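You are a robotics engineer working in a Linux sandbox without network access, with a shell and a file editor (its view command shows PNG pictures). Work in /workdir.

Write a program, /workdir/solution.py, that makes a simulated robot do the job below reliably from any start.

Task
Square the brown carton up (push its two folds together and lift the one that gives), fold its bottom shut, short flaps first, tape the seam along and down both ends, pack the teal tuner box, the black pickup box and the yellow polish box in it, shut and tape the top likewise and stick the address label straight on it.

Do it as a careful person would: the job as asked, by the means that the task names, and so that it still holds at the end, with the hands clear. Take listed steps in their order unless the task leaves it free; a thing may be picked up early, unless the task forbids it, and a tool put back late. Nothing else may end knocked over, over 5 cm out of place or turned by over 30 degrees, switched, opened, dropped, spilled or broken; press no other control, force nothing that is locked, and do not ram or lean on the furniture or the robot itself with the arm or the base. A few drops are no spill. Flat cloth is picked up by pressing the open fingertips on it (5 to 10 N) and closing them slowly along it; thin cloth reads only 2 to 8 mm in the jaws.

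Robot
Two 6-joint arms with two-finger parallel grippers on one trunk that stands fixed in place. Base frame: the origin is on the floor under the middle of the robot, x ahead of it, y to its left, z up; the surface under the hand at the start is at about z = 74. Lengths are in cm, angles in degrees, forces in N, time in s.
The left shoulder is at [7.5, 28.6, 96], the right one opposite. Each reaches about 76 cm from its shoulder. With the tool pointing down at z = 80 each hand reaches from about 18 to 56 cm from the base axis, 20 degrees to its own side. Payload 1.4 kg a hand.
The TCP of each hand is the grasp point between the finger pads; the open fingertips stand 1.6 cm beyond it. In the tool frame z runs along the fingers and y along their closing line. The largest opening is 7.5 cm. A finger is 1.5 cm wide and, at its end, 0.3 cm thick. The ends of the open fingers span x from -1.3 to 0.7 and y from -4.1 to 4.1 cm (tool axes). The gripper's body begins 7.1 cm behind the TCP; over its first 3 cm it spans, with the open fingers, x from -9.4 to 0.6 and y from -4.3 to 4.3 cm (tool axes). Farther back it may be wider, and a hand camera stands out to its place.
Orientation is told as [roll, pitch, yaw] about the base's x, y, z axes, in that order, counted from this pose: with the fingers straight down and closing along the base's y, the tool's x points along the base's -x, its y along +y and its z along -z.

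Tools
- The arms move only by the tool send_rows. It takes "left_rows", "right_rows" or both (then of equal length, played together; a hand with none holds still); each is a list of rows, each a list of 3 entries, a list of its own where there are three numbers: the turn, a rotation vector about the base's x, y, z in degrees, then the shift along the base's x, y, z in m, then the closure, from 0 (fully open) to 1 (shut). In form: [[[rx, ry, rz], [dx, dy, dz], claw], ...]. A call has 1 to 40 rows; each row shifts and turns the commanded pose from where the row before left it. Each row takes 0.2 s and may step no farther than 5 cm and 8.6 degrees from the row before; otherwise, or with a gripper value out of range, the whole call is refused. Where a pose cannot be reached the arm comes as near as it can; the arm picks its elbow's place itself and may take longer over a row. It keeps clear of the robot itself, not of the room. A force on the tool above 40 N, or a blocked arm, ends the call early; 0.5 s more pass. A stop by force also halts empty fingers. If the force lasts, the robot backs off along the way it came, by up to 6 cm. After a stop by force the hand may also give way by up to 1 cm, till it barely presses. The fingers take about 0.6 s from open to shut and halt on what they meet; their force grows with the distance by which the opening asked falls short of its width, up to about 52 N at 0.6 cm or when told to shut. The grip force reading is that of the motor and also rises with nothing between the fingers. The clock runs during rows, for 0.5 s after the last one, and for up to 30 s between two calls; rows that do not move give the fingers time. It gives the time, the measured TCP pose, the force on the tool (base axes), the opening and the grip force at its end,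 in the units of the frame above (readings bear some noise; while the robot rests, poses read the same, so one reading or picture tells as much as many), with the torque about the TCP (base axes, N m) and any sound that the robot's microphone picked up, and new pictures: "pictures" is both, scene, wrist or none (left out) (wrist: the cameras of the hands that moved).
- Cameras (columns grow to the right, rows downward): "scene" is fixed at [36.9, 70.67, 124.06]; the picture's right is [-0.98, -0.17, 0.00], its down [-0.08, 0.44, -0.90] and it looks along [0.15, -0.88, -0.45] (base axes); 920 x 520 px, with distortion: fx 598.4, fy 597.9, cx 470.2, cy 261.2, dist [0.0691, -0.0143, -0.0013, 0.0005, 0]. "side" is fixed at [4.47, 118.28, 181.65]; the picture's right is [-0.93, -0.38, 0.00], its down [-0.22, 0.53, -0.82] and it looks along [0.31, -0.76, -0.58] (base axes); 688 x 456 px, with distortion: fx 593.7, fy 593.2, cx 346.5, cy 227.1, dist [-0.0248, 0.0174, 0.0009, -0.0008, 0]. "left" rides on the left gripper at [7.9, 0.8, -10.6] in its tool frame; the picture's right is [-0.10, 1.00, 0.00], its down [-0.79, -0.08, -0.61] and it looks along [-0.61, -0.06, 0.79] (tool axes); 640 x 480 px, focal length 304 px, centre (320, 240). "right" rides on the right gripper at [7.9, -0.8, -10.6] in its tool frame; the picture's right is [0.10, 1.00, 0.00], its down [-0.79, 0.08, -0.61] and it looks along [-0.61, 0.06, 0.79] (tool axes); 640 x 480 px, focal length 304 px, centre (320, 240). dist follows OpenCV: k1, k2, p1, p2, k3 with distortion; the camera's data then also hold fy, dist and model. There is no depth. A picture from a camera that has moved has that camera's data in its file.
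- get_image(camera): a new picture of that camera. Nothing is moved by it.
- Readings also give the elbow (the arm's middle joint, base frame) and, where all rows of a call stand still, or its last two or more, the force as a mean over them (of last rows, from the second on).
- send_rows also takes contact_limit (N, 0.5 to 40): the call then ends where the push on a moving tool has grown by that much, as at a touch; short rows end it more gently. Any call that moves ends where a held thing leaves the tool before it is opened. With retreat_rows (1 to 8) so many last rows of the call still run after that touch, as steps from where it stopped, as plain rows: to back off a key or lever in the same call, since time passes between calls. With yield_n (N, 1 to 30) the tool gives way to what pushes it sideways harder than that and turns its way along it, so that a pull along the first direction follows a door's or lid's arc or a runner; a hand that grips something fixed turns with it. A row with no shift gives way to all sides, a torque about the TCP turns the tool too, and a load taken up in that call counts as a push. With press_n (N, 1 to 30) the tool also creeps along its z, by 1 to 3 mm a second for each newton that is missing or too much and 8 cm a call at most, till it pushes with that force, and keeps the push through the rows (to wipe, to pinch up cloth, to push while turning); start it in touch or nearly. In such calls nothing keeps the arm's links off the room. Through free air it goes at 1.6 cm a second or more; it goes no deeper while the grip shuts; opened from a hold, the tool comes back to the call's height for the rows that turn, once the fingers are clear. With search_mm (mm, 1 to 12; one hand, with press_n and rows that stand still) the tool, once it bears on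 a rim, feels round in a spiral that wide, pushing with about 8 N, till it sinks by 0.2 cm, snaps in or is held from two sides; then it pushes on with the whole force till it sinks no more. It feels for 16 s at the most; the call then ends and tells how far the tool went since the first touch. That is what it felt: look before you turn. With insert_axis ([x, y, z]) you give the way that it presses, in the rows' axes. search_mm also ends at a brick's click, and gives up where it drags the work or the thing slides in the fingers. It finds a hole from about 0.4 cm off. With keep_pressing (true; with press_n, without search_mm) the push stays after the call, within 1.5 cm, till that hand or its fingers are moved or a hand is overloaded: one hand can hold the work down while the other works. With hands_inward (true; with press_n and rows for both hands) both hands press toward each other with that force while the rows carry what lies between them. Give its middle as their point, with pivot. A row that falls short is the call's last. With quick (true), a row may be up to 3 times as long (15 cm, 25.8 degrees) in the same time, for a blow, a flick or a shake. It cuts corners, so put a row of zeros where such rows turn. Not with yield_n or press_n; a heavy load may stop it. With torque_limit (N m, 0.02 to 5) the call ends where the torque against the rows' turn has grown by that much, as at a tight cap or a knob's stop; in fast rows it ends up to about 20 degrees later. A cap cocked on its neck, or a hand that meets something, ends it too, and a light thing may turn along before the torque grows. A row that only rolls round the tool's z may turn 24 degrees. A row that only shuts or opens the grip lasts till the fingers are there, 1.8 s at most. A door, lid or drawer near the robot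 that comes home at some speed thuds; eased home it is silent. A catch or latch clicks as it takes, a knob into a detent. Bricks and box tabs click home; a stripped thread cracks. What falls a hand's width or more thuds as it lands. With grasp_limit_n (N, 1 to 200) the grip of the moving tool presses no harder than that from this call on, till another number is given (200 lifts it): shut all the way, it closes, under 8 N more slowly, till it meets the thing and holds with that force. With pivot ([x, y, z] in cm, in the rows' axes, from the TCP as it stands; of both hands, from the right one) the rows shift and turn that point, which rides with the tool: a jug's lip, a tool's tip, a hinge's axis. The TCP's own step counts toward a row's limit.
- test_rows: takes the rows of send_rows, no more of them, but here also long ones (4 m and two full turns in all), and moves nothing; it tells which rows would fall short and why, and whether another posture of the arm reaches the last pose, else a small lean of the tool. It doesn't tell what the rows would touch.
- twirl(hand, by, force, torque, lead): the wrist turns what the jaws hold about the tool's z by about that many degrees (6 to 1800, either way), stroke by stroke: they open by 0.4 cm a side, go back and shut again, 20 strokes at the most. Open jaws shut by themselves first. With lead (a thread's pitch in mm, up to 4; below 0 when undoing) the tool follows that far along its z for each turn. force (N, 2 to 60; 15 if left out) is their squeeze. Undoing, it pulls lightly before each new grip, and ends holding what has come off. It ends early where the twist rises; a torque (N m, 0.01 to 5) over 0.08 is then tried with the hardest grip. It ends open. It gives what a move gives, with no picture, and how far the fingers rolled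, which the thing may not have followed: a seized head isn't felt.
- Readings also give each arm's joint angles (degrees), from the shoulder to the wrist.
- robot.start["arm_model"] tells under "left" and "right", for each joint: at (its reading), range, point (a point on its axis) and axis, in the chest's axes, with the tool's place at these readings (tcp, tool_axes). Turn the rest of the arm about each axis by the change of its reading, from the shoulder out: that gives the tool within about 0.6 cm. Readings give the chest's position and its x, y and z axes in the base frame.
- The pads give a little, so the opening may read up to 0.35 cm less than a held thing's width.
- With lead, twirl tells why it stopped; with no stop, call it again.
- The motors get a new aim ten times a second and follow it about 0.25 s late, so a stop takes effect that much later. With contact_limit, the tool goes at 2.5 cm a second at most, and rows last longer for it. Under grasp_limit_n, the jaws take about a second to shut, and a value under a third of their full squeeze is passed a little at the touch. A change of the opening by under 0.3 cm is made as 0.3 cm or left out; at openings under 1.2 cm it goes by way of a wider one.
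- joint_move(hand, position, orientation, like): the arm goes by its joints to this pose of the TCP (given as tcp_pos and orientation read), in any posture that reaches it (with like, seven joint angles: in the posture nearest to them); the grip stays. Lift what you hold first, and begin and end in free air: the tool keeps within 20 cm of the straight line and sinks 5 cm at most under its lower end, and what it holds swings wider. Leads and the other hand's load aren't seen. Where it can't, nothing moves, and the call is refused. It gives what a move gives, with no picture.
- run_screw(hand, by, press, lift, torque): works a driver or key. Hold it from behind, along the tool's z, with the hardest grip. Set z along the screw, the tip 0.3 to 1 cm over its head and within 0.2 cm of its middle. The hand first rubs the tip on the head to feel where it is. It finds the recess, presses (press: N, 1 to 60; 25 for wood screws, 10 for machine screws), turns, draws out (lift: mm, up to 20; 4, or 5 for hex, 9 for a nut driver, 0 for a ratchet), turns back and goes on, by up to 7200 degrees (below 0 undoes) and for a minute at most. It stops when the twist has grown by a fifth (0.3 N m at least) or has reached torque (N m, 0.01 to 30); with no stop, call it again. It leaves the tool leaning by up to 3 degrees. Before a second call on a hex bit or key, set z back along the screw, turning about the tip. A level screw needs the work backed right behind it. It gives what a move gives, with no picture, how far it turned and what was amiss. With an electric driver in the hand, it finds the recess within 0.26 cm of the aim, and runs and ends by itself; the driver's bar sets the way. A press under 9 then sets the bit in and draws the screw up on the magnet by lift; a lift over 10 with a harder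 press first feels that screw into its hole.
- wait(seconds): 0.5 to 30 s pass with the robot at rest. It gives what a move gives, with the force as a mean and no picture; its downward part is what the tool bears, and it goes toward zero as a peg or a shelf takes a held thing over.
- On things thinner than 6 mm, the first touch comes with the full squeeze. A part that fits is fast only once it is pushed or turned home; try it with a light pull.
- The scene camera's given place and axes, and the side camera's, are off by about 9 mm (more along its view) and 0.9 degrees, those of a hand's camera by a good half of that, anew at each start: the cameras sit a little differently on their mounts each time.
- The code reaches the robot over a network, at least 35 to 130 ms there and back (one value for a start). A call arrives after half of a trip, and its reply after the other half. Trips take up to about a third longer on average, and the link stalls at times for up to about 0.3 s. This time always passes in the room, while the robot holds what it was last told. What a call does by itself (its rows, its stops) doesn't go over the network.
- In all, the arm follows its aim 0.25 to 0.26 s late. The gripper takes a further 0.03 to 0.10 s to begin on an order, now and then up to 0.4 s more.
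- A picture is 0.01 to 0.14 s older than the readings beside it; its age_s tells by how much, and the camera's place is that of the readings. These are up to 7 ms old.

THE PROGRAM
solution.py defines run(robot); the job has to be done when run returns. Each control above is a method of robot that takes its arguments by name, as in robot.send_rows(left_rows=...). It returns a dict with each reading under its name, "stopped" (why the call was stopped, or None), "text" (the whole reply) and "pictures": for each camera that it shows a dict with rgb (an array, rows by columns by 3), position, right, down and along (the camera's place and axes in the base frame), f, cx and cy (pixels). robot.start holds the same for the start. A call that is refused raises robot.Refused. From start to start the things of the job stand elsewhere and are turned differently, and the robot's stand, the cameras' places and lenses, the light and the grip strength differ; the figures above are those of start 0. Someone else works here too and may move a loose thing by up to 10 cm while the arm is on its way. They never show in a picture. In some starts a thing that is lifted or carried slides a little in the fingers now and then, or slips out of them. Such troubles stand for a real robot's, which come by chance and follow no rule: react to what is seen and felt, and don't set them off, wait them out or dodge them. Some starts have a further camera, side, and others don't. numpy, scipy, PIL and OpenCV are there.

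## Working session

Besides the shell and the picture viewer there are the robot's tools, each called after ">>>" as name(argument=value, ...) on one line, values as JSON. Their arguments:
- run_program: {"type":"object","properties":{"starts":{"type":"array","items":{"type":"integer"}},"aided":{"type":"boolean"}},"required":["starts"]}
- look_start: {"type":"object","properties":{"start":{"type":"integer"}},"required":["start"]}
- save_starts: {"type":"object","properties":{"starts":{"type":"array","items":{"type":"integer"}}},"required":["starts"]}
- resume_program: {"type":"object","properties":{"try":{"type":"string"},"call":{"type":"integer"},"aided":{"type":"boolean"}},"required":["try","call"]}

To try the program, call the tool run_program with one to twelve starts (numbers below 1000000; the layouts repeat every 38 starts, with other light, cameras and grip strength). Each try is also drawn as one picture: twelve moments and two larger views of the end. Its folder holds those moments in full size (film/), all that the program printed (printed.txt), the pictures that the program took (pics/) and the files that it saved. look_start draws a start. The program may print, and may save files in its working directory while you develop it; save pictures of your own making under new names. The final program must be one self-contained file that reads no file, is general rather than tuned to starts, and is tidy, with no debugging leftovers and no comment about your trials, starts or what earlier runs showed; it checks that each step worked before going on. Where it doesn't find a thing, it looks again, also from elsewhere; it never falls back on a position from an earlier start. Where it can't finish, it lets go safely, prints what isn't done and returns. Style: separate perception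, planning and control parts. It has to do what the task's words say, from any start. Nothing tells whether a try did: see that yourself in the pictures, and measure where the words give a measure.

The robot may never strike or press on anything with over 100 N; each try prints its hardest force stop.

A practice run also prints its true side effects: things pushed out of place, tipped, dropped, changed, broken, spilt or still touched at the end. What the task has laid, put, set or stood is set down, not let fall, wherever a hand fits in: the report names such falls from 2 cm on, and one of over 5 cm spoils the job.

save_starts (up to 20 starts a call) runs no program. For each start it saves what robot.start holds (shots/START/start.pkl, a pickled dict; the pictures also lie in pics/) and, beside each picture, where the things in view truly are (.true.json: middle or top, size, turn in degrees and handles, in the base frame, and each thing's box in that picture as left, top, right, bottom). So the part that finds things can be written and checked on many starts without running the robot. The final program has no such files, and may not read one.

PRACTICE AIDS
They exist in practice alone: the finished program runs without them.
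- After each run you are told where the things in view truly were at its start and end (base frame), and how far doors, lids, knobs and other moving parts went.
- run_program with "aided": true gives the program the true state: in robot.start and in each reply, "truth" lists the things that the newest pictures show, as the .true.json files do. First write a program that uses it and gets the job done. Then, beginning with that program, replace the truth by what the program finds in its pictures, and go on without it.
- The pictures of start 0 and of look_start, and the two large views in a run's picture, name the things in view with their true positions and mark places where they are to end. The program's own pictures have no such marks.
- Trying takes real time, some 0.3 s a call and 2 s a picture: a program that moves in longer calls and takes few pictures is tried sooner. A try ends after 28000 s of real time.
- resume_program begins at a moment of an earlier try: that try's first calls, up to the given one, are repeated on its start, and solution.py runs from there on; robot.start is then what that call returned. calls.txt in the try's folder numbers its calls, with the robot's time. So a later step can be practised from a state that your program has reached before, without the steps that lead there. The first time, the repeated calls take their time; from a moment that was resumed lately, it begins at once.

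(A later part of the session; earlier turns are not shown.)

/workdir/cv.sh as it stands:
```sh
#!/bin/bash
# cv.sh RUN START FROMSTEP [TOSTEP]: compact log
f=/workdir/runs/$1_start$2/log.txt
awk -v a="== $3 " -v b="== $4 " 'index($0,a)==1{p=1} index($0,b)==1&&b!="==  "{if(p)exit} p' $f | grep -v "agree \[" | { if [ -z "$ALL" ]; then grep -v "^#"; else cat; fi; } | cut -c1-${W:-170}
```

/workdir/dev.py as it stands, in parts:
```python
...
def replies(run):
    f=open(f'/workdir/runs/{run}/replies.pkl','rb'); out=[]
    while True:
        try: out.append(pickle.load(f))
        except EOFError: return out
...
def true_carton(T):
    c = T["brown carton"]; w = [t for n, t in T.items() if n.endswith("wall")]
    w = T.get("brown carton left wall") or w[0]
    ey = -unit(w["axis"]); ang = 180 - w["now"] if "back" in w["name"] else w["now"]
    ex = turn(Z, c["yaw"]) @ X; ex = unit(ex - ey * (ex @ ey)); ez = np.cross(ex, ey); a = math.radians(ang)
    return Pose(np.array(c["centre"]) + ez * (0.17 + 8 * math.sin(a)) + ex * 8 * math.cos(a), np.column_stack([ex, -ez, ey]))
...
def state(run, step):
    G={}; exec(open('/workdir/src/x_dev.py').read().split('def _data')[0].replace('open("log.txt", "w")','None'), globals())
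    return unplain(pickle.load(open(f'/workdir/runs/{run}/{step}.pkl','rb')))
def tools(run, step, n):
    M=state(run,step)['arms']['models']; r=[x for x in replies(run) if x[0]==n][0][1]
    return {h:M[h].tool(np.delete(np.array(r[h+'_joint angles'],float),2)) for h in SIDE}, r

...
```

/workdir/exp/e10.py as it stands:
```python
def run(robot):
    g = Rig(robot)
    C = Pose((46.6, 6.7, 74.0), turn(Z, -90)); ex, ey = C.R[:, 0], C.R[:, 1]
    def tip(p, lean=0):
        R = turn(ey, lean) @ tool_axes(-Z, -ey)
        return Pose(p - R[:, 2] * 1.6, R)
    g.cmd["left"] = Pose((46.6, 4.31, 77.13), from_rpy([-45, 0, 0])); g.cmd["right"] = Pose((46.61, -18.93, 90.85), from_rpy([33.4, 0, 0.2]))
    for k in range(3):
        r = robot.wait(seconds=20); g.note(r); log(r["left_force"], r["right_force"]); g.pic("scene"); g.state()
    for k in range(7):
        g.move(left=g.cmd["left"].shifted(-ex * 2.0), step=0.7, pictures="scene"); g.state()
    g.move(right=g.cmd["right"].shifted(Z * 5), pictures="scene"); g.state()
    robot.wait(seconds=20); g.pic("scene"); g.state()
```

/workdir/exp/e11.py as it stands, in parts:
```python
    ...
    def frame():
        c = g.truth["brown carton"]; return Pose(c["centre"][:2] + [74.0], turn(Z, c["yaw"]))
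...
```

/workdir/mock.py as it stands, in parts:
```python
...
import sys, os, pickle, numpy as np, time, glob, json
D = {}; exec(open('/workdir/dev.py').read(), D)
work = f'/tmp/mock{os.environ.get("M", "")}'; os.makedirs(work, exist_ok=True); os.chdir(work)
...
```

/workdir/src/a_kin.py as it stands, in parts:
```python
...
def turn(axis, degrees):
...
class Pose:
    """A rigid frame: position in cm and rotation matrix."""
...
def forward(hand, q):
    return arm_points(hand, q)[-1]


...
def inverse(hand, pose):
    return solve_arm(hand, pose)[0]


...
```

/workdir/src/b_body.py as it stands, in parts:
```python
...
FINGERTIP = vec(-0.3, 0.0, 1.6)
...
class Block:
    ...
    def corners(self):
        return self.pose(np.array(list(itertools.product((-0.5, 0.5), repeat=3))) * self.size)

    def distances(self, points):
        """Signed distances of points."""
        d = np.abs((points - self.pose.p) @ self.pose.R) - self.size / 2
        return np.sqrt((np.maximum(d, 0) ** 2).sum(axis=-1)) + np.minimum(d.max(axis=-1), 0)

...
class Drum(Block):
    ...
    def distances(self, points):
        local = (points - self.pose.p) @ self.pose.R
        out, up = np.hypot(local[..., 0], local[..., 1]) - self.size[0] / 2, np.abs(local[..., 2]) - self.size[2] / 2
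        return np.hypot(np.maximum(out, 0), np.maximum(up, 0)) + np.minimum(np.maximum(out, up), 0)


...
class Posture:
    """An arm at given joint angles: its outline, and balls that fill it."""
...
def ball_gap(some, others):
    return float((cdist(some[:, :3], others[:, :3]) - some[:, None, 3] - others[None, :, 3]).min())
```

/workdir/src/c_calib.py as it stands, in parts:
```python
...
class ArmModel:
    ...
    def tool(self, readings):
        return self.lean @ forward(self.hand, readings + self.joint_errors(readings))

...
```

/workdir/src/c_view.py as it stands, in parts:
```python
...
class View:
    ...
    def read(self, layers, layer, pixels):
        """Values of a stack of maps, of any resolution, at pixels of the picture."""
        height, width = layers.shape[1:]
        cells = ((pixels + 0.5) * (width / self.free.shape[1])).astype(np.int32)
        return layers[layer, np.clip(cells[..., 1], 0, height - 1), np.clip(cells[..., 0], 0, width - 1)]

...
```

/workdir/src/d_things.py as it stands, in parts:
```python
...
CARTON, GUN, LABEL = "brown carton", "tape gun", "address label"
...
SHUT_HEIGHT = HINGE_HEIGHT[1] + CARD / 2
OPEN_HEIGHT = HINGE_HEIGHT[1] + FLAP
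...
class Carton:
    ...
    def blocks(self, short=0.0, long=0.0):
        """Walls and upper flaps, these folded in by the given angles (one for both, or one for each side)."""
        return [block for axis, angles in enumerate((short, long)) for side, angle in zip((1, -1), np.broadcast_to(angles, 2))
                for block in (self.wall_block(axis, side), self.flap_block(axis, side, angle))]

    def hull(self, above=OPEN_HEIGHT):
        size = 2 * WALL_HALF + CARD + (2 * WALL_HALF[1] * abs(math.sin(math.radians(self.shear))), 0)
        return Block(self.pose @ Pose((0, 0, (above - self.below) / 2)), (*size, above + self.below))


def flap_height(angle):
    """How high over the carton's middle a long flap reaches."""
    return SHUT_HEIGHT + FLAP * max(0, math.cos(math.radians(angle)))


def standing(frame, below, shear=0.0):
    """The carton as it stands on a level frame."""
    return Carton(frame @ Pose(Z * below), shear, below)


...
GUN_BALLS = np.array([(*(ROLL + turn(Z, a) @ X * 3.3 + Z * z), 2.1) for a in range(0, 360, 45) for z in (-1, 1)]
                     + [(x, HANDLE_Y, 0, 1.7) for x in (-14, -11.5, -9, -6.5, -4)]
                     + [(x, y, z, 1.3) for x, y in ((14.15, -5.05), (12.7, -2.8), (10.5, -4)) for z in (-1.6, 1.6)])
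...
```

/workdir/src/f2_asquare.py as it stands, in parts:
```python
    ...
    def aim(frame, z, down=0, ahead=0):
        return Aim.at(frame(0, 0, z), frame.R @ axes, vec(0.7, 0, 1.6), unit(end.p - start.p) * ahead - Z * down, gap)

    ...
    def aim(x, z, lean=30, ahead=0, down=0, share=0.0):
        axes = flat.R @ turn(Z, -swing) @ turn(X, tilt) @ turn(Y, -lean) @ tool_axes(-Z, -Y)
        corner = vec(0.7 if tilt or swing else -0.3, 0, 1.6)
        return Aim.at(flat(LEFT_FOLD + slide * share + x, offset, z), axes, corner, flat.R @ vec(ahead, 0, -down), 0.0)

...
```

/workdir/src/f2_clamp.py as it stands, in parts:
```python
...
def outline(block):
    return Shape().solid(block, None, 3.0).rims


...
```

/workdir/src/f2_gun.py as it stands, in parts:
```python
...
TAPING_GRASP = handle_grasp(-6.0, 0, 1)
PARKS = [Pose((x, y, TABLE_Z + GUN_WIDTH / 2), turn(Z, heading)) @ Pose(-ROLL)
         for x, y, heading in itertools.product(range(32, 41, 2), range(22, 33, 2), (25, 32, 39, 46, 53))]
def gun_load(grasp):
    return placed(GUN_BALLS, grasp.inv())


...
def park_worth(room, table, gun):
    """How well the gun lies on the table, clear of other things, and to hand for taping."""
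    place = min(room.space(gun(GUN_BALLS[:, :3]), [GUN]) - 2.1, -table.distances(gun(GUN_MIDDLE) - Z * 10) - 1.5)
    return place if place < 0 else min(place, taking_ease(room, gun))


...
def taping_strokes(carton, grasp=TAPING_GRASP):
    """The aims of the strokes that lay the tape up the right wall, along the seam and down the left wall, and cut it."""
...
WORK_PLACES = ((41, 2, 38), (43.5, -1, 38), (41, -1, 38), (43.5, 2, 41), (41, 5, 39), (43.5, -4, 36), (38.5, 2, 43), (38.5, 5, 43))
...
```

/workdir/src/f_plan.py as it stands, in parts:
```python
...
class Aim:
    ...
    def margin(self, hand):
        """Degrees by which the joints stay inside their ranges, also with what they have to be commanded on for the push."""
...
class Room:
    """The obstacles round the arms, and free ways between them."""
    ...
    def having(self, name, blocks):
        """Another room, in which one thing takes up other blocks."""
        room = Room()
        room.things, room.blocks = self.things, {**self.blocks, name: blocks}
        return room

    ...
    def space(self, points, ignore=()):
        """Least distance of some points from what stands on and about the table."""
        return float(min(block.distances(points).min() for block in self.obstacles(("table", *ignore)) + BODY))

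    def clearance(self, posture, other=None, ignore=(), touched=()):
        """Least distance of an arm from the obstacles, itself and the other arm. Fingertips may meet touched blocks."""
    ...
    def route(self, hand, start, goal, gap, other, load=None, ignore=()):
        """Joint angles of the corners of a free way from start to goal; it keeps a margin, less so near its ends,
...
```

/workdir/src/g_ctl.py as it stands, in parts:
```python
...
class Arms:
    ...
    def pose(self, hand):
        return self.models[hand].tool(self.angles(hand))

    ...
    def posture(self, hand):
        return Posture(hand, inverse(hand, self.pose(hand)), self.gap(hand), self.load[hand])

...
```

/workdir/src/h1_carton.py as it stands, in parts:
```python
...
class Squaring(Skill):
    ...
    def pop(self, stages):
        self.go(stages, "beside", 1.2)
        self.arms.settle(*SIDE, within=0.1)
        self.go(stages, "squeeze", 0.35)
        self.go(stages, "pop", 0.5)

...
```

View /workdir/runs/096_start59/film.png

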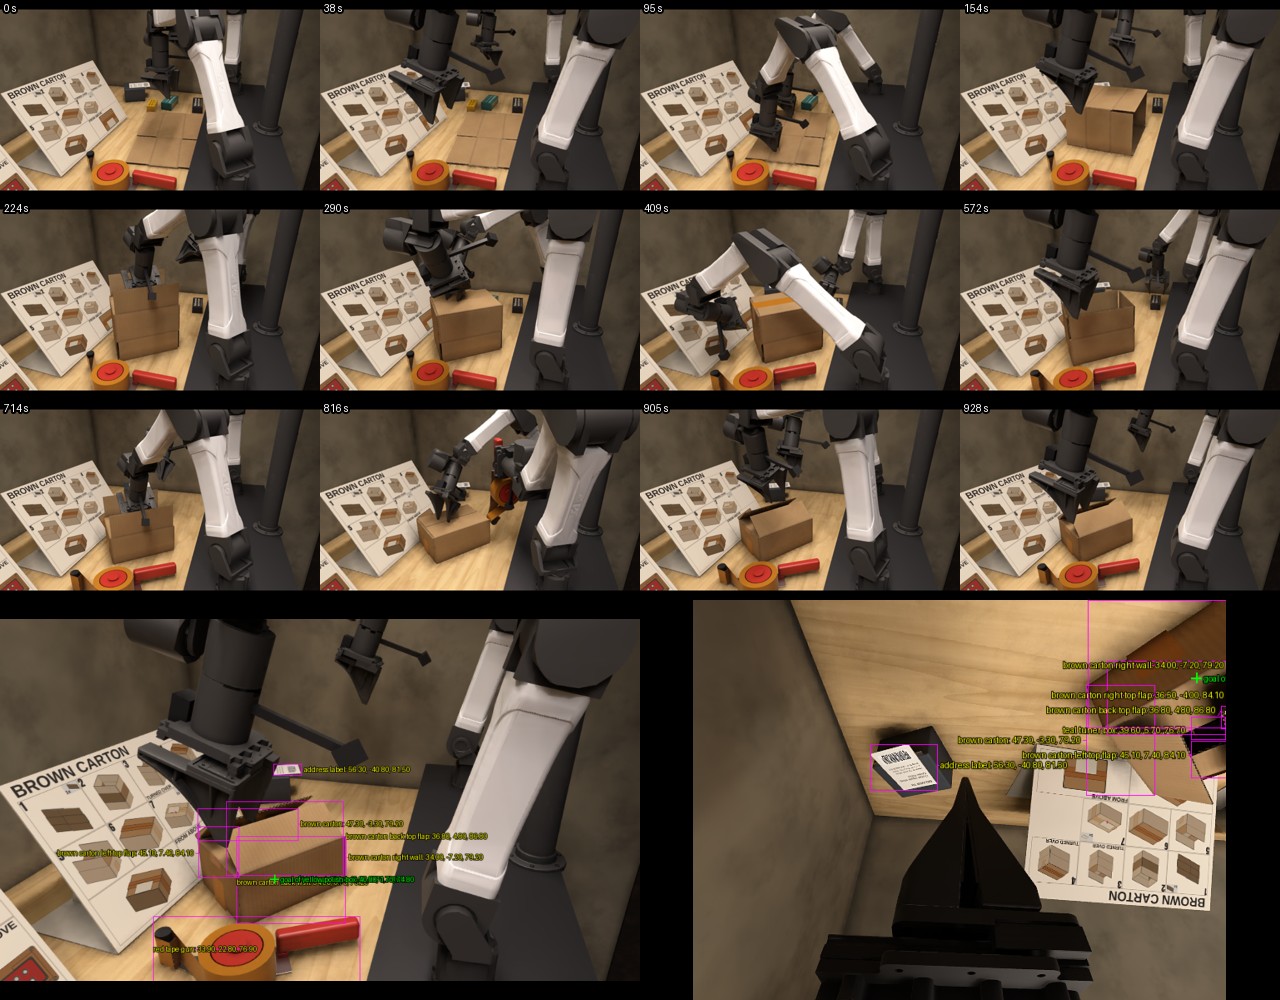

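```bash
cd /workdir && cat > /tmp/t.py <<'EOF'
exec(open('/workdir/dev.py').read())
S=state('096_start59','tape2'); M=S['arms']['models']
for n,r,T in replies('096_start59'):
    if 395<=n<=436:
        c=T['brown carton']; w=[(k[13:],v['centre'],v['n']) for k,v in T.items() if k.endswith('wall') and v['n']>=n-1][:1]
        print(n,c['centre'],c['yaw'],c['n'],w,'R',M['right'].tool(np.delete(np.array(r['right_joint angles'],float),2))(FINGERTIP).round(1),np.round(r['right_force']), 'L', np.round(r['left_force']))
EOF
python3 /tmp/t.py; cat src/f_plan.py
```

```text
395 [44.1, -2.9, 79.2] -145.0 395 [('left wall', [48.6, 10.2, 79.2], 395)] R [44.2  6.9 93.8] [3. 3. 1.] L [ 0.  0. -2.]
396 [44.1, -2.9, 79.2] -145.0 396 [('left wall', [48.6, 10.2, 79.2], 396)] R [42.5  6.3 84.5] [-5. -4. 19.] L [1. 0. 0.]
397 [44.1, -2.9, 79.2] -145.0 397 [('left wall', [48.6, 10.2, 79.2], 397)] R [42.5  6.4 84.6] [-6. -4. 20.] L [-2.  1. -1.]
400 [44.1, -2.9, 79.2] -145.0 400 [('left wall', [48.6, 10.2, 79.2], 400)] R [42.5  6.4 84.6] [-5. -4. 20.] L [0. 0. 2.]
402 [44.1, -2.9, 79.2] -145.0 402 [('left wall', [48.6, 10.2, 79.2], 402)] R [42.5  6.4 84.6] [-5. -4. 20.] L [0. 1. 1.]
403 [44.1, -2.9, 79.2] -145.0 403 [('left wall', [48.6, 10.2, 79.2], 403)] R [42.5  6.4 84.6] [-5. -4. 20.] L [ 2. -0. -0.]
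404 [44.1, -2.9, 79.2] -145.0 404 [('left wall', [48.6, 10.2, 79.2], 404)] R [42.5  6.4 84.6] [-4. -4. 20.] L [ 0. -1. -2.]
405 [44.1, -2.9, 79.2] -145.0 405 [('left wall', [48.6, 10.2, 79.2], 405)] R [42.5  6.4 84.6] [-4. -5. 19.] L [ 0. -0. -3.]
406 [44.1, -2.9, 79.2] -145.0 406 [('left wall', [48.6, 10.2, 79.2], 406)] R [42.5  6.4 84.5] [-5. -4. 20.] L [ 1. -0.  1.]
407 [44.1, -2.9, 79.2] -145.0 407 [('left wall', [48.6, 10.2, 79.2], 407)] R [42.5  6.4 84.5] [-5. -3. 19.] L [-3.  2. -0.]
408 [44.1, -2.9, 79.2] -145.0 408 [('left wall', [48.6, 10.2, 79.2], 408)] R [42.5  6.4 84.5] [-4. -4. 22.] L [-1.  1.  0.]
409 [44.1, -2.9, 79.2] -145.0 409 [('left wall', [48.6, 10.2, 79.2], 409)] R [42.5  6.4 84.6] [-4. -4. 19.] L [-1. -0. -2.]
411 [44.1, -2.9, 79.2] -145.0 411 [('left wall', [48.6, 10.2, 79.2], 411)] R [42.5  6.4 84.6] [-4. -4. 19.] L [ 1. -0.  0.]
413 [44.1, -2.9, 79.2] -145.0 413 [('left wall', [48.6, 10.2, 79.2], 413)] R [42.5  6.4 84.6] [-4. -4. 19.] L [ 0. -0.  2.]
414 [44.1, -2.9, 79.2] -145.0 414 [('left wall', [48.6, 10.2, 79.2], 414)] R [42.5  6.4 84.6] [-4. -4. 20.] L [-2. -1.  1.]
415 [44.1, -2.9, 79.2] -145.0 415 [('left wall', [48.6, 10.2, 79.2], 415)] R [42.5  6.4 84.6] [-4. -3. 20.] L [-0. -0. -2.]
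416 [44.1, -2.9, 79.2] -145.0 416 [('left wall', [48.6, 10.2, 79.2], 416)] R [42.5  6.4 84.6] [-5. -4. 19.] L [-1.  0. -0.]
418 [44.1, -2.9, 79.2] -145.0 418 [('left wall', [48.6, 10.2, 79.2], 418)] R [42.5  6.4 84.6] [-3. -4. 20.] L [-1. -1. -6.]
420 [47.9, -3.1, 79.2] -130.0 420 [('left wall', [48.8, 10.8, 79.2], 420)] R [43.7  6.  84.6] [ 1. -6. 19.] L [-0.  5. -2.]
422 [48.0, -3.1, 79.2] -130.0 422 [('left wall', [48.8, 10.8, 79.2], 422)] R [43.7  6.  84.6] [ 0. -5. 18.] L [ 0. -3. -5.]
423 [48.0, -3.1, 79.2] -130.0 423 [('left wall', [48.8, 10.8, 79.2], 423)] R [43.7  6.  84.6] [ 1. -7. 18.] L [ 1. -3. -5.]
424 [48.0, -3.1, 79.2] -130.0 424 [('left wall', [48.8, 10.8, 79.2], 424)] R [43.7  6.  84.6] [ 0. -5. 19.] L [ 1.  0. -3.]
425 [48.0, -3.1, 79.2] -130.0 425 [('left wall', [48.8, 10.8, 79.2], 425)] R [43.7  6.  84.6] [ 1. -6. 19.] L [-1.  0. -1.]
426 [47.9, -3.1, 79.2] -130.0 426 [('left wall', [48.9, 10.8, 79.2], 426)] R [43.4  5.9 84.3] [ 5. -3. 18.] L [-6. -6. -4.]
427 [47.9, -3.0, 79.2] -130.0 427 [('left wall', [48.9, 10.8, 79.2], 427)] R [43.4  5.9 84.3] [ 5. -4. 18.] L [-4. -5. -8.]
428 [47.9, -3.0, 79.2] -130.0 428 [('left wall', [48.9, 10.8, 79.2], 428)] R [43.6  6.1 84.5] [ 2. -6. 18.] L [-1.  1. -3.]
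429 [47.9, -3.0, 79.2] -130.0 429 [('left wall', [48.9, 10.8, 79.2], 429)] R [43.6  6.1 84.5] [ 1. -5. 17.] L [-0.  0. -4.]
430 [47.9, -3.0, 79.2] -130.0 430 [('left wall', [48.9, 10.8, 79.2], 430)] R [43.6  6.1 84.5] [ 2. -6. 18.] L [ 2. -2. -7.]
431 [47.9, -3.0, 79.2] -130.0 431 [('left wall', [48.9, 10.8, 79.2], 431)] R [43.7  6.1 84.5] [ 2. -6. 18.] L [-1.  2. -3.]
432 [47.9, -3.0, 79.2] -130.0 432 [('left wall', [48.9, 10.8, 79.2], 432)] R [43.7  6.1 84.5] [ 2. -4. 17.] L [ 2. -2.  3.]
433 [47.9, -3.0, 79.2] -130.0 433 [('left wall', [48.9, 10.8, 79.2], 433)] R [43.7  6.1 84.5] [ 2. -6. 17.] L [-2.  1.  2.]
434 [47.9, -3.0, 79.2] -130.0 434 [('left wall', [48.9, 10.8, 79.2], 434)] R [43.1  0.4 84.1] [-3. -0. 12.] L [-1.  1.  3.]
435 [47.9, -3.0, 79.2] -130.0 435 [('left wall', [48.9, 10.8, 79.2], 435)] R [43.1  0.4 84.1] [-2.  0. 12.] L [ 1. -0.  1.]
436 [47.9, -3.0, 79.2] -130.0 436 [('left wall', [48.9, 10.8, 79.2], 436)] R [43.1  0.4 84.1] [-1.  0. 12.] L [-6. -0.  1.]


# ---------------------------------------------------------------- planning: room for the arms

JOINT_STIFFNESS = vec(330, 380, 400, 18, 11.5, 11.5)
JOINT_GIVE = np.degrees(1 / JOINT_STIFFNESS) + GEAR_GIVE
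BODY = [Block(Pose((-1, 0, 86)), (37.6, 120, 8.4)), Block(Pose((0, 0, 100)), (12, 12, 120))]
WAY_LOW, WAY_HIGH = vec(-90, -50, 30, -85, 6, -114), vec(130, 114, 171, 85, 174, 114)


class Trouble(Exception):
    """A step could not be done."""


class Halted(Trouble):
    """An arm was stopped, or lost what it held."""


class Aim:
    """Where a tool is to be, with what force one of its points is to push there, and how wide its jaws stand."""

    def __init__(self, pose, push=(0, 0, 0), point=FINGERTIP, gap=None):
        self.pose, self.push, self.point, self.gap = pose, np.array(push, float), np.array(point, float), gap

    @classmethod
    def at(cls, place, axes, point=FINGERTIP, push=(0, 0, 0), gap=None):
        return cls(Pose(place - axes @ point, axes), push, point, gap)

    @property
    def place(self):
        return self.pose(self.point)

    def changed(self, **parts):
        return Aim(**{**vars(self), **parts})

    def away(self, shift):
        """The same aim, shifted and pushing on nothing."""
        return self.changed(pose=self.pose.shifted(shift), push=(0, 0, 0))

    def closed_on_point(self, gap):
        """The same aim with the jaws narrower, the finger that has its point staying in place."""
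        return Aim.at(self.place, self.pose.R, self.point - Y * np.sign(self.point[1]) * (self.gap - gap) / 2, self.push, gap)

    def toward(self, other, s):
        def between(a, b):
            return a + s * (b - a)

        gap = other.gap if self.gap is None or other.gap is None else between(self.gap, other.gap)
        return Aim.at(between(self.place, other.place), self.pose.toward(other.pose, s).R, between(self.point, other.point),
                      between(self.push, other.push), gap)

    def posture(self, hand, load=None):
        return Posture(hand, inverse(hand, self.pose), self.gap or 0.0, load)

    def margin(self, hand):
        """Degrees by which the joints stay inside their ranges, also with what they have to be commanded on for the push."""
        margin = joint_margin(hand, self.pose)
        if margin < 0 or not self.push.any():
            return margin
        q = inverse(hand, self.pose)
        q = q + joint_torques(hand, q, self.push, self.place) * JOINT_GIVE
        return min(margin, (q - JOINT_LOW).min() + 3, (JOINT_HIGH - q).min() + 3)


def mirrored(hand, x, y, z, roll, pitch, yaw, gap=None):
    """An aim that is given for the right hand, for either hand."""
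    s = -SIDE[hand]
    return Aim(Pose((x, s * y, z), from_rpy((s * roll, pitch, s * yaw))), gap=gap)


REST = {hand: mirrored(hand, 30, -32, 104, 0, -20, 0) for hand in SIDE}


class Room:
    """The obstacles round the arms, and free ways between them."""

    def __init__(self):
        self.blocks = {"table": [Block(Pose((60, 0, TABLE_Z - 20)), (200, 200, 40))]}
        self.things, self.random = dict(THINGS), np.random.default_rng(0)

    def put(self, name, pose):
        self.blocks[name] = [block.on(pose) for block in self.things[name].blocks]

    def size(self, name):
        """Length, width and height of a box as it lies."""
        return self.things[name].blocks[0].size

    def tipped(self, name):
        """A box that has rolled on to its next face."""
        return box_thing(name, self.size(name)[[0, 2, 1]])

    def having(self, name, blocks):
        """Another room, in which one thing takes up other blocks."""
        room = Room()
        room.things, room.blocks = self.things, {**self.blocks, name: blocks}
        return room

    def bound(self, table, leaflet, gun):
        """Notes the wall at the table's right end, the instruction board, and the other work that lies beyond the tape gun."""
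        near, right, _ = table.corners()[0]
        beyond = Pose((near + 33, gun.p[1] + 59, TABLE_Z))
        self.blocks["surroundings"] = [Block(Pose((50, right - 21, 100)), (200, 40, 200)), Block(beyond, (66, 100, 8)),
                                       Block(leaflet @ LEAFLET.pose @ Pose(X * 3), LEAFLET.size + X * 6),
                                       Block(beyond @ LEAFLET.pose @ Pose(X * 3), (6, 100, 30))]

    def obstacles(self, ignore=()):
        return [block for name, blocks in self.blocks.items() if name not in ignore for block in blocks]

    def space(self, points, ignore=()):
        """Least distance of some points from what stands on and about the table."""
        return float(min(block.distances(points).min() for block in self.obstacles(("table", *ignore)) + BODY))

    def clearance(self, posture, other=None, ignore=(), touched=()):
        """Least distance of an arm from the obstacles, itself and the other arm. Fingertips may meet touched blocks."""
        points, radii = posture.outline[:, :3], posture.outline[:, 3]
        gaps = [(block.distances(points) - radii).min() for block in self.obstacles(ignore)]
        body = min((block.distances(points) - radii).min() for block in BODY)
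        gaps.append(min(body + 1.0, 8 * body + 1.0))
        for block in touched:
            distances = block.distances(points) - radii
            distances[:len(FINGER_TAPER)] = np.where(FINGER_TAPER > 10, 10, distances[:len(FINGER_TAPER)] * FINGER_TAPER)
            gaps.append(distances.min())
        gaps.append(ball_gap(posture.front, posture.upper_arm) - 1.5)
        if other is not None:
            gaps.append(ball_gap(posture.bulk, other.bulk))
        return float(min(gaps))

    def ease(self, hand, aim, other=None, load=None, ignore=(), touched=()):
        """How well an arm takes an aim: its clearance in cm, or less where a joint nears its end."""
        reach = aim.margin(hand) / 5
        if reach < 0.6:
            return reach - 5
        room = self.clearance(aim.posture(hand, load), other, ignore, touched)
        return min(reach, room, 3.0) + 0.05 * min(reach, 7.0) + 0.05 * min(room, 6.0)

    def rank(self, hand, options, others=None, load=None, ignore=(), touched=None, least=0.8, enough=4.0):
        """Of options (penalty, aims in a list or in named stages) the one that the arm takes with most ease: that ease and its aims."""
        best, chosen = -math.inf, (-math.inf, None)
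        for penalty, stages in options:
            worst, aims = enough, sum(stages.values(), []) if isinstance(stages, dict) else stages
            for k in sorted(range(len(aims)), key=lambda k: -abs(2 * k - len(aims))):
                if worst - penalty <= best or worst < least:
                    break
                other = others[k] if isinstance(others, list) else others
                worst = min(worst, self.ease(hand, aims[k], other, load, ignore, touched[k] if touched else ()))
            if worst - penalty > best and worst >= least:
                best, chosen = worst - penalty, (worst, stages)
        return chosen

    def choose(self, hand, options, *others, **conditions):
        aims = self.rank(hand, options, *others, **conditions)[1]
        if aims is None:
            raise Trouble(f"the {hand} hand has no room to work")
        return aims

    def route(self, hand, start, goal, gap, other, load=None, ignore=()):
        """Joint angles of the corners of a free way from start to goal; it keeps a margin, less so near its ends,
        and a wider one from the other arm."""
        def room_at(q):
            posture = Posture(hand, q, gap, load)
            return vec(self.clearance(posture, None, ignore), ball_gap(posture.bulk, other.bulk) * 0.45)

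        def free(a, b, margin):
            count = int(np.abs(b - a).max() / 3) + 1
            for k in sorted(range(1, count + 1), key=lambda k: -(k & -k)):
                q = a + (b - a) * k / count
                if (room_at(q) < np.minimum(margin, np.minimum(*(have + margin / 30 * np.abs(q - end).max() for end, have in ends)))).any():
                    return False
            return True

        ends = [(q, room_at(q) - 0.2) for q in (start, goal)]
        for margin in (2.5, 1.4, 0.6):
            way = self.explore(hand, start, goal, functools.partial(free, margin=margin))
            if way:
                return way
        raise Trouble(f"no free way for the {hand} arm")

    def explore(self, hand, start, goal, free):
        """Grows a tree of free steps from each end till they meet."""
        if free(start, goal):
            return [goal]
        trees = [[(start, None)], [(goal, None)]]
        for attempt in range(1000):
            tree, facing = trees[attempt % 2], trees[1 - attempt % 2]
            if attempt % 4 < 2:
                node = tree[self.random.integers(len(tree))]
                target = inverse(hand, forward(hand, node[0]).shifted(self.random.normal((0, 0, 5), 4)))
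            else:
                target = start + (goal - start) * self.random.random() + self.random.normal(size=6) * (15 + attempt / 20)
                node = min(tree, key=lambda item: np.linalg.norm(item[0] - target))
                target = node[0] + (target - node[0]) * self.random.choice((0.3, 1.0))
            if (np.clip(target, WAY_LOW, WAY_HIGH) != target).any() or not free(node[0], target):
                continue
            tree.append((target, node))
            nearest = min(facing, key=lambda item: np.linalg.norm(item[0] - target))
            if free(target, nearest[0]):
                way = self.branch(tree[-1])[::-1] + self.branch(nearest)
                return self.shortened(way[::-1] if attempt % 2 else way, free)[1:]
        return None

    @staticmethod
    def branch(node):
        return [node[0]] + (Room.branch(node[1]) if node[1] else [])

    @staticmethod
    def shortened(way, free):
        for _ in range(5):
            k = 1
            while k < len(way) - 1:
                nearer = (2 * way[k] + way[k - 1] + way[k + 1]) / 4
                if free(way[k - 1], way[k + 1]):
                    del way[k]
                    continue
                if free(way[k - 1], nearer) and free(nearer, way[k + 1]):
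                    way[k] = nearer
                k += 1
        return way
```

```bash
cd /workdir && grep -n "^ *42[01]\b\|^ *419\b" runs/096_start59/calls.txt | cut -c1-400; cat > /tmp/t.py <<'EOF'
exec(open('/workdir/dev.py').read())
S=state('096_start59','tape2'); M=S['arms']['models']
room=Room(); room.blocks=S['room']['blocks']; room.blocks.pop(GUN)
carton=standing(Pose((39.4,3.8,74),turn(Z,34.8)),SHUT_HEIGHT)
print(S['eyes']['carton'].pose.p,S['eyes']['carton'].pose.yaw, S['eyes']['carton'].pose.R[:,2])
room.blocks[CARTON]=[carton.hull(flap_height(87))]; print(flap_height(87), carton.hull(flap_height(87)).corners())
T,r=tools('096_start59','tape2',418); T2,r2=tools('096_start59','tape2',420)
other=Posture('right',inverse('right',T['right']),4.2,None)
load=gun_load(TAPING_GRASP)
goal=taping_strokes(carton)['near'][0]
print('start',T['left'].p,'goal',goal.pose.p,'got',T2['left'].p)
a=inverse('left',T['left']); 
for seed in range(3):
    room.random=np.random.default_rng(seed)
    way=[a]+room.route('left',a,inverse('left',goal.pose),2.2,other,load)
    print('way',len(way))
    for p,q in zip(way,way[1:]):
        for s in np.linspace(0,1,6)[1:]:
            P=Posture('left',p+(q-p)*s,2.2,load); d=room.blocks[CARTON][0].distances(P.outline[:,:3])-P.outline[:,3]
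            print('  ',(p+(q-p)*s).round(0),forward('left',p+(q-p)*s).p.round(1),'carton',d.min().round(1),d.argmin(),len(d),'all',round(room.clearance(P),1),'other',round(ball_gap(P.bulk,other.bulk),1))
print(GUN_BALLS)
EOF
python3 /tmp/t.py
```

```text
419:419 801.7 s get_image
420:420 808.5 s send_rows
421:421 808.6 s get_image
[39.4  3.7 79.3] 35.69145877461103 [0. 0. 1.]
5.693921245567846 [[34.8 -9.5 74. ]
 [34.8 -9.5 85. ]
 [25.3  4.2 74. ]
 [25.3  4.2 85. ]
 [53.5  3.4 74. ]
 [53.5  3.4 85. ]
 [44.  17.1 74. ]
 [44.  17.1 85. ]]
start [30.2 18.1 83.5] goal [ 23.3  -5.  100. ] got [24.2 -3.7 95.8]
way 3
   [ 40.  -4. 139.  26.  91. -85.] [31.4 14.6 86.5] carton 1.6 334 345 all 1.6 other 7.6
   [ 45. -14. 144.  11.  92. -63.] [31.3 10.8 90.4] carton 3.9 6 345 all 3.9 other 6.4
   [ 51. -25. 150.  -4.  93. -42.] [29.9  7.  95.1] carton 2.7 324 345 all 2.7 other 6.1
   [ 56. -35. 156. -19.  95. -20.] [ 27.    4.  100.8] carton 0.7 341 345 all 0.7 other 6.9
   [ 61. -45. 162. -34.  96.   1.] [ 22.9   2.7 107.3] carton 0.7 340 345 all 0.7 other 9.2
   [ 63. -37. 162. -43.  98.   1.] [ 23.3   0.8 106.3] carton 0.1 340 345 all 0.1 other 9.2
   [ 65. -28. 162. -51.  99.   1.] [ 23.6  -0.9 105.1] carton 0.4 340 345 all 0.4 other 8.3
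   [ 66. -20. 162. -60. 101.   1.] [ 23.7  -2.5 103.6] carton 1.2 339 345 all 0.7 other 7.4
   [ 68. -11. 162. -68. 103.   0.] [ 23.6  -3.8 101.9] carton 2.0 339 345 all -4.8 other 7.0
   [ 70.  -3. 162. -77. 104.   0.] [ 23.3  -5.  100. ] carton 2.9 339 345 all -13.2 other 7.3
way 4
   [ 38.   5. 132.  40.  89. -99.] [30.1 16.5 84.3] carton 4.6 334 345 all 3.5 other 4.6
   [ 41.   3. 132.  38.  89. -93.] [29.9 14.9 85.1] carton 3.0 334 345 all 3.0 other 5.6
   [ 43.   2. 132.  36.  88. -86.] [29.4 13.3 85.9] carton 1.9 334 345 all 1.9 other 6.8
   [ 46.   0. 132.  35.  88. -79.] [28.9 11.6 86.8] carton 1.6 334 345 all 1.6 other 7.1
   [ 49.  -2. 132.  33.  88. -73.] [28.1 10.  87.6] carton 1.9 3 345 all 1.9 other 7.1
   [ 51.  -2. 135.  22.  89. -65.] [28.8  7.7 87.3] carton 0.9 0 345 all 0.9 other 7.4
   [ 53.  -2. 139.  10.  90. -57.] [29.2  5.6 87.4] carton 0.2 6 345 all 0.2 other 6.8
   [ 55.  -2. 142.  -1.  92. -49.] [29.3  3.4 87.8] carton -1.4 328 345 all -1.4 other 5.9
   [ 57.  -3. 145. -13.  93. -41.] [29.1  1.4 88.6] carton -3.0 328 345 all -3.0 other 5.8
   [ 59.  -3. 149. -24.  94. -33.] [28.7 -0.4 89.8] carton -3.9 330 345 all -3.9 other 6.2
   [ 61.  -3. 152. -35.  96. -26.] [28.1 -2.  91.4] carton -4.8 332 345 all -4.8 other 6.5
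   [ 63.  -3. 154. -45.  98. -20.] [27.2 -3.3 93.2] carton -5.5 343 345 all -5.5 other 7.1
   [ 65.  -3. 157. -56. 100. -13.] [26.1 -4.3 95.3] carton -3.9 339 345 all -3.9 other 7.7
   [ 67.  -3. 160. -67. 102.  -6.] [24.8 -4.8 97.6] carton -1.3 339 345 all -6.4 other 7.1
   [ 70.  -3. 162. -77. 104.   0.] [ 23.3  -5.  100. ] carton 2.9 339 345 all -13.2 other 7.3
way 4
   [  36.    4.  131.   45.   90. -105.] [29.7 17.8 84.8] carton 6.4 334 345 all 3.7 other 4.6
   [  37.    2.  130.   48.   90. -103.] [29.2 17.5 86.2] carton 6.6 334 345 all 4.3 other 5.9
   [  39.   -0.  129.   51.   90. -102.] [28.5 17.3 87.6] carton 7.1 330 345 all 3.8 other 7.0
   [  40.   -2.  128.   55.   90. -101.] [27.9 17.1 89. ] carton 7.7 330 345 all 3.2 other 8.3
   [  41.   -5.  127.   58.   90. -100.] [27.1 17.  90.3] carton 8.5 343 345 all 2.5 other 9.2
   [ 46.   0. 129.  41.  93. -86.] [29.2 13.  87.7] carton 2.7 334 345 all 2.7 other 6.9
   [ 52.   5. 132.  24.  96. -72.] [30.2  8.7 85.4] carton -0.7 336 345 all -0.7 other 6.3
   [ 57.  11. 135.   6.  99. -59.] [30.1  4.5 83.5] carton -2.9 338 345 all -2.9 other 6.0
   [ 62.  16. 138. -11. 102. -45.] [29.   0.3 82. ] carton -4.0 338 345 all -4.0 other 7.1
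   [ 67.  21. 141. -28. 105. -31.] [27.  -3.5 81. ] carton -4.0 330 345 all -6.2 other 10.6
   [ 68.  16. 145. -38. 105. -25.] [26.7 -4.8 84.3] carton -3.8 330 345 all -4.2 other 10.1
   [ 68.  11. 149. -48. 104. -19.] [26.2 -5.7 87.9] carton -2.3 344 345 all -4.4 other 9.8
   [ 69.   7. 154. -58. 104. -12.] [25.5 -6.1 91.8] carton -2.2 343 345 all -2.2 other 10.5
   [ 69.   2. 158. -67. 104.  -6.] [24.5 -5.8 95.9] carton -0.6 339 345 all -10.3 other 8.0
   [ 70.  -3. 162. -77. 104.   0.] [ 23.3  -5.  100. ] carton 2.9 339 345 all -13.2 other 7.3
[[  7.    0.9  -1.    2.1]
 [  7.    0.9   1.    2.1]
 [  6.    3.2  -1.    2.1]
 [  6.    3.2   1.    2.1]
 [  3.7   4.2  -1.    2.1]
 [  3.7   4.2   1.    2.1]
 [  1.4   3.2  -1.    2.1]
 [  1.4   3.2   1.    2.1]
 [  0.4   0.9  -1.    2.1]
 [  0.4   0.9   1.    2.1]
 [  1.4  -1.4  -1.    2.1]
 [  1.4  -1.4   1.    2.1]
 [  3.7  -2.4  -1.    2.1]
 [  3.7  -2.4   1.    2.1]
 [  6.   -1.4  -1.    2.1]
 [  6.   -1.4   1.    2.1]
 [-14.   -1.7   0.    1.7]
 [-11.5  -1.7   0.    1.7]
 [ -9.   -1.7   0.    1.7]
 [ -6.5  -1.7   0.    1.7]
 [ -4.   -1.7   0.    1.7]
 [ 14.2  -5.   -1.6   1.3]
 [ 14.2  -5.    1.6   1.3]
 [ 12.7  -2.8  -1.6   1.3]
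 [ 12.7  -2.8   1.6   1.3]
 [ 10.5  -4.   -1.6   1.3]
 [ 10.5  -4.    1.6   1.3]]
```

```bash
cd /workdir && ./cv.sh 096 59 look_round pack | grep -v "note\|stroke\|after\|slip" | head -50; cat > /tmp/t.py <<'EOF'
exec(open('/workdir/dev.py').read())
for run in ('096_start59','096_start72','090_start66'):
    S=state(run,'square_up'); room=Room(); room.blocks=S['room']['blocks']; table=S['eyes']['table']
    print(run,S['job']['bench'].p,S['job']['bench'].yaw, table.corners()[0])
    def parts(frame):
        cartons = [standing(frame, below) for below in (OPEN_HEIGHT, SHUT_HEIGHT)]
        aims = [aim for carton in cartons for stroke in taping_strokes(carton).values() for aim in stroke]
        then = room.having(CARTON, [cartons[0].hull(SHUT_HEIGHT)])
        cl=[room.clearance(aim.posture("left", gun_load(TAPING_GRASP)), ignore=(GUN, CARTON, "table")) for aim in aims]
        return np.array([min(cl),np.argmin(cl),sorted(cl)[2], room.space(outline(cartons[0].hull()), [CARTON]) - 1, -table.distances(frame.p - Z * 19) - 8.5, max(park_worth(then, table, gun) for gun in PARKS) + 0.5, min(a.margin('left') for a in aims)]).round(1)
    for x,y,h in WORK_PLACES+((39.4,3.8,35),(41,2,45),(40,4,45),(41,0,42),(41,-3,38),(41,-3,42)):
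        print('  ',(x,y,h),parts(Pose((x,y,74),turn(Z,h))))
EOF
python3 /tmp/t.py
```

```text
== look_round from call 0 cpu 0 MB 101
   offset [0.  0.1 0. ] table [ 17.6 -54.2] [array([-0.4, -0.2,  0.1,  1.1, -0. , -4.7]), array([-0.4,  0.2,  0.2,  1.4, -2.4, -3.7])]
   bench [41.  2.] 38 cpu 2.02
== square_up from call 52 cpu 15 MB 272
   spread 36.48
   TRUE [37.2 -3.4 78.8] 92.3 up 90 wall 33.2 B [0, 0, 0, 0] T [0, 0, 0, 0]
   SEEN [38.1 -5.  82.3] 89.6 shear 8 [ 0 -3  0  3] agree 0.24 views 2 cpu 2.03
   TRUE [38.  -4.9 82.3] 88.9 up 90 wall 82.2 B [0, 0, 1, 0] T [0, 0, 0, 0]
== stand_up from call 90 cpu 23 MB 272
   rear right [38.1 -5. ] 90 -> [38.  2.] 38 tool z [ 0.6  0.5 -0.6] cpu 1.88
   SEEN [38.4  2.  87.2] 38.2 shear 9 [0 0 0 0] agree 0.18 views 2 cpu 0.95
   TRUE [38.3  2.2 87.1] 38.0 up 180 wall 80.4 B [0, 0, 1, 0] T [0, 0, 1, 0]
== fold from call 106 cpu 27 MB 272
   SEEN [37.8  1.6 87.2] 36.0 shear 3 [36 90 -3 -3] agree 0.23 views 1 cpu 0.64
   TRUE [37.8  1.8 87.2] 35.0 up 179 wall 87.6 B [36, 99, -2, -2] T [0, 0, 1, 0]
   SEEN [37.4  1.7 87.2] 35.5 shear 4 [93 93  0  0] agree 0.21 views 1 cpu 0.75
   TRUE [37.5  1.7 87.1] 35.0 up 180 wall 87.6 B [94, 94, -1, -2] T [0, 0, 1, 0]
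   TRUE [37.5  1.7 87.1] 35.0 up 180 wall 87.6 B [94, 94, -1, -2] T [0, 0, 1, 0]
   TRUE [37.4  1.8 87.1] 35.0 up 180 wall 87.6 B [84, 89, -1, 44] T [0, 0, 2, 0]
   SEEN [37.4  1.5 87.2] 35.7 shear 3 [84 90 -3 45] agree 0.27 views 1 cpu 0.51
   TRUE [37.4  1.8 87.1] 35.0 up 180 wall 87.6 B [84, 89, -1, 44] T [0, 0, 2, 0]
   TRUE [37.2  1.6 87.1] 35.0 up 180 wall 89.4 B [88, 87, 51, 40] T [0, 0, 2, 1]
   SEEN [37.   1.6 87.2] 35.1 shear 0 [87 87 51 42] agree 0.21 views 2 cpu 1.71
   TRUE [37.2  1.6 87.1] 35.0 up 180 wall 89.4 B [88, 87, 51, 40] T [0, 0, 2, 1]
== tape from call 149 cpu 40 MB 272
   SEEN [36.7  1.8 87.2] 35.1 shear 0 [90 90 93 90] agree 0.19 views 1 cpu 0.42
   TRUE [36.8  2.1 87.1] 36.0 up 180 wall 90.1 B [90, 90, 89, 90] T [0, 0, 2, 1]
   TRUE [36.8  2.1 87.1] 36.0 up 180 wall 90.1 B [90, 90, 89, 90] T [0, 0, 2, 1]
   swing [36. 28.] 32 cpu 0.07
   SEEN [36.5  2.2 87.2] 37.8 shear 0 [87 87 60 87] agree 0.16 views 2 cpu 0.93
   TRUE [36.5  2.3 87.1] 38.0 up 180 wall 90.3 B [90, 90, 90, 90] T [0, 0, 2, 1]
   TAPE [0.15, 0.2, 0.3, 0.94, 0.91, 0.91, 0.93, 0.94, 0.95, 0.97, 0.97, 1.0, 0.0, 0.0, 0.0] views 2
== turn_over from call 208 cpu 48 MB 272
   clamp [ 0. -8.  6.] [ 0. -8.  6.] -> [37.3  6.7] 38 cpu 0.66
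   SEEN [37.5  6.2 79.3] 36.8 shear 0 [0 0 0 3] agree 0.17 views 2 cpu 0.9
   TRUE [37.8  6.2 79.2] 37.0 up 0 wall 90.3 B [90, 90, 90, 90] T [0, 0, 1, 1]
   shift left [37.5  6.2] 37 -> [39.2  4.1] 37 tool z [ 0.  0. -1.] cpu 0.13
   SEEN [39.2  4.2 79.3] 36.4 shear 0 [0 0 0 0] agree 0.18 views 2 cpu 0.76
   TRUE [39.3  4.2 79.2] 37.0 up 0 wall 90.3 B [90, 90, 90, 90] T [0, 0, 1, 0]
096_start59 [41.  2. 74.] 38.0 [ 17.6 -54.2  34. ]
   (41, 2, 38) [ 0.5 46.   0.8 -1.1 10.5  1.7  9.6]
   (43.5, -1, 38) [-1.8 46.  -0.7 -3.4 10.5  3.3 11.5]
   (41, -1, 38) [ 0.3 46.   0.7 -1.2 10.5  2.4 10.7]
   (43.5, 2, 41) [-0.6 46.  -0.1 -3.2 10.5  2.4 10.5]
   (41, 5, 39) [-0.9 46.  -0.  -1.6 10.5  0.5  9.3]
   (43.5, -4, 36) [-2.7 46.  -1.2 -3.6 10.5  3.8 13. ]
   (38.5, 2, 43) [-7.1 27.  -1.2  1.2 10.5  1.2  9.2]
   (38.5, 5, 43) [-7.1 27.  -1.2 -0.3 10.5  0.5  8.7]
   (39.4, 3.8, 35) [-12.9  27.    0.4  -0.1  10.5   0.5   9.5]
   (41, 2, 45) [ 1.1 46.   1.5 -0.8 10.5  1.7 10.1]
   (40, 4, 45) [-2.7 27.   1.5  0.1 10.5  0.8  9.1]
   (41, 0, 42) [ 1.1 27.   1.9 -1.1 10.5  2.4 10.7]
   (41, -3, 38) [ 0.2 46.   0.7 -1.3 10.5  3.3 11.8]
   (41, -3, 42) [ 1.1 27.   1.9 -1.2 10.5  3.3 12.5]
096_start72 [41. -1. 74.] 38.0 [ 17.6 -44.6  34. ]
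   (41, 2, 38) [-0.5 46.   0.7  1.  10.5  3.8  9.6]
   (43.5, -1, 38) [-2.4 46.  -0.2 -0.9 10.5  3.9 11.5]
   (41, -1, 38) [-0.2 46.   0.7  1.3 10.5  3.9 10.7]
   (43.5, 2, 41) [-1.9 46.   0.2 -1.2 10.5  3.9 10.5]
   (41, 5, 39) [-0.6 46.   1.   0.7 10.5  2.5  9.3]
   (43.5, -4, 36) [-2.6 46.  -0.4 -0.5 10.5  4.  13. ]
   (38.5, 2, 43) [-7.1 27.  -1.2  3.2 10.5  2.5  9.2]
   (38.5, 5, 43) [-7.1 27.  -1.2  2.9 10.5  1.7  8.7]
   (39.4, 3.8, 35) [-12.9  27.   -0.1   2.3  10.5   2.5   9.5]
   (41, 2, 45) [ 1.1 27.   1.8  1.  10.5  3.8 10.1]
   (40, 4, 45) [-2.7 27.   1.5  1.6 10.5  2.5  9.1]
   (41, 0, 42) [ 0.8 46.   1.1  1.1 10.5  3.9 10.7]
   (41, -3, 38) [-0.  46.   0.7  1.5 10.5  3.9 11.8]
   (41, -3, 42) [ 1.1 46.   1.4  1.4 10.5  3.9 12.5]
090_start66 [41.  5. 74.] 39.0 [ 17.6 -50.   34. ]
   (41, 2, 38) [-0.6 46.   0.5  1.3 10.5  1.7  9.6]
   (43.5, -1, 38) [-3.  46.  -0.8 -0.1 10.5  3.3 11.5]
   (41, -1, 38) [-1.8 46.   0.4  2.  10.5  3.3 10.7]
   (43.5, 2, 41) [-1.2 47.  -0.2 -0.9 10.5  2.9 10.5]
   (41, 5, 39) [-0.1 46.   0.5  0.2 10.5  0.5  9.3]
   (43.5, -4, 36) [-2.9 47.  -0.7  0.7 10.5  3.9 13. ]
   (38.5, 2, 43) [-7.1 27.  -1.2  3.3 10.5  1.2  9.2]
   (38.5, 5, 43) [-7.1 27.  -1.2  1.1 10.5  0.4  8.7]
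   (39.4, 3.8, 35) [-12.9  27.    0.3   1.7  10.5   0.4   9.5]
   (41, 2, 45) [ 1.1 27.   2.   1.  10.5  1.7 10.1]
   (40, 4, 45) [-2.7 27.   1.5  1.4 10.5  0.8  9.1]
   (41, 0, 42) [ 0.3 46.   1.1  1.6 10.5  2.8 10.7]
   (41, -3, 38) [-1.4 46.   0.7  2.5 10.5  3.3 11.8]
   (41, -3, 42) [-0.5 46.   1.1  2.3 10.5  3.3 12.5]
```

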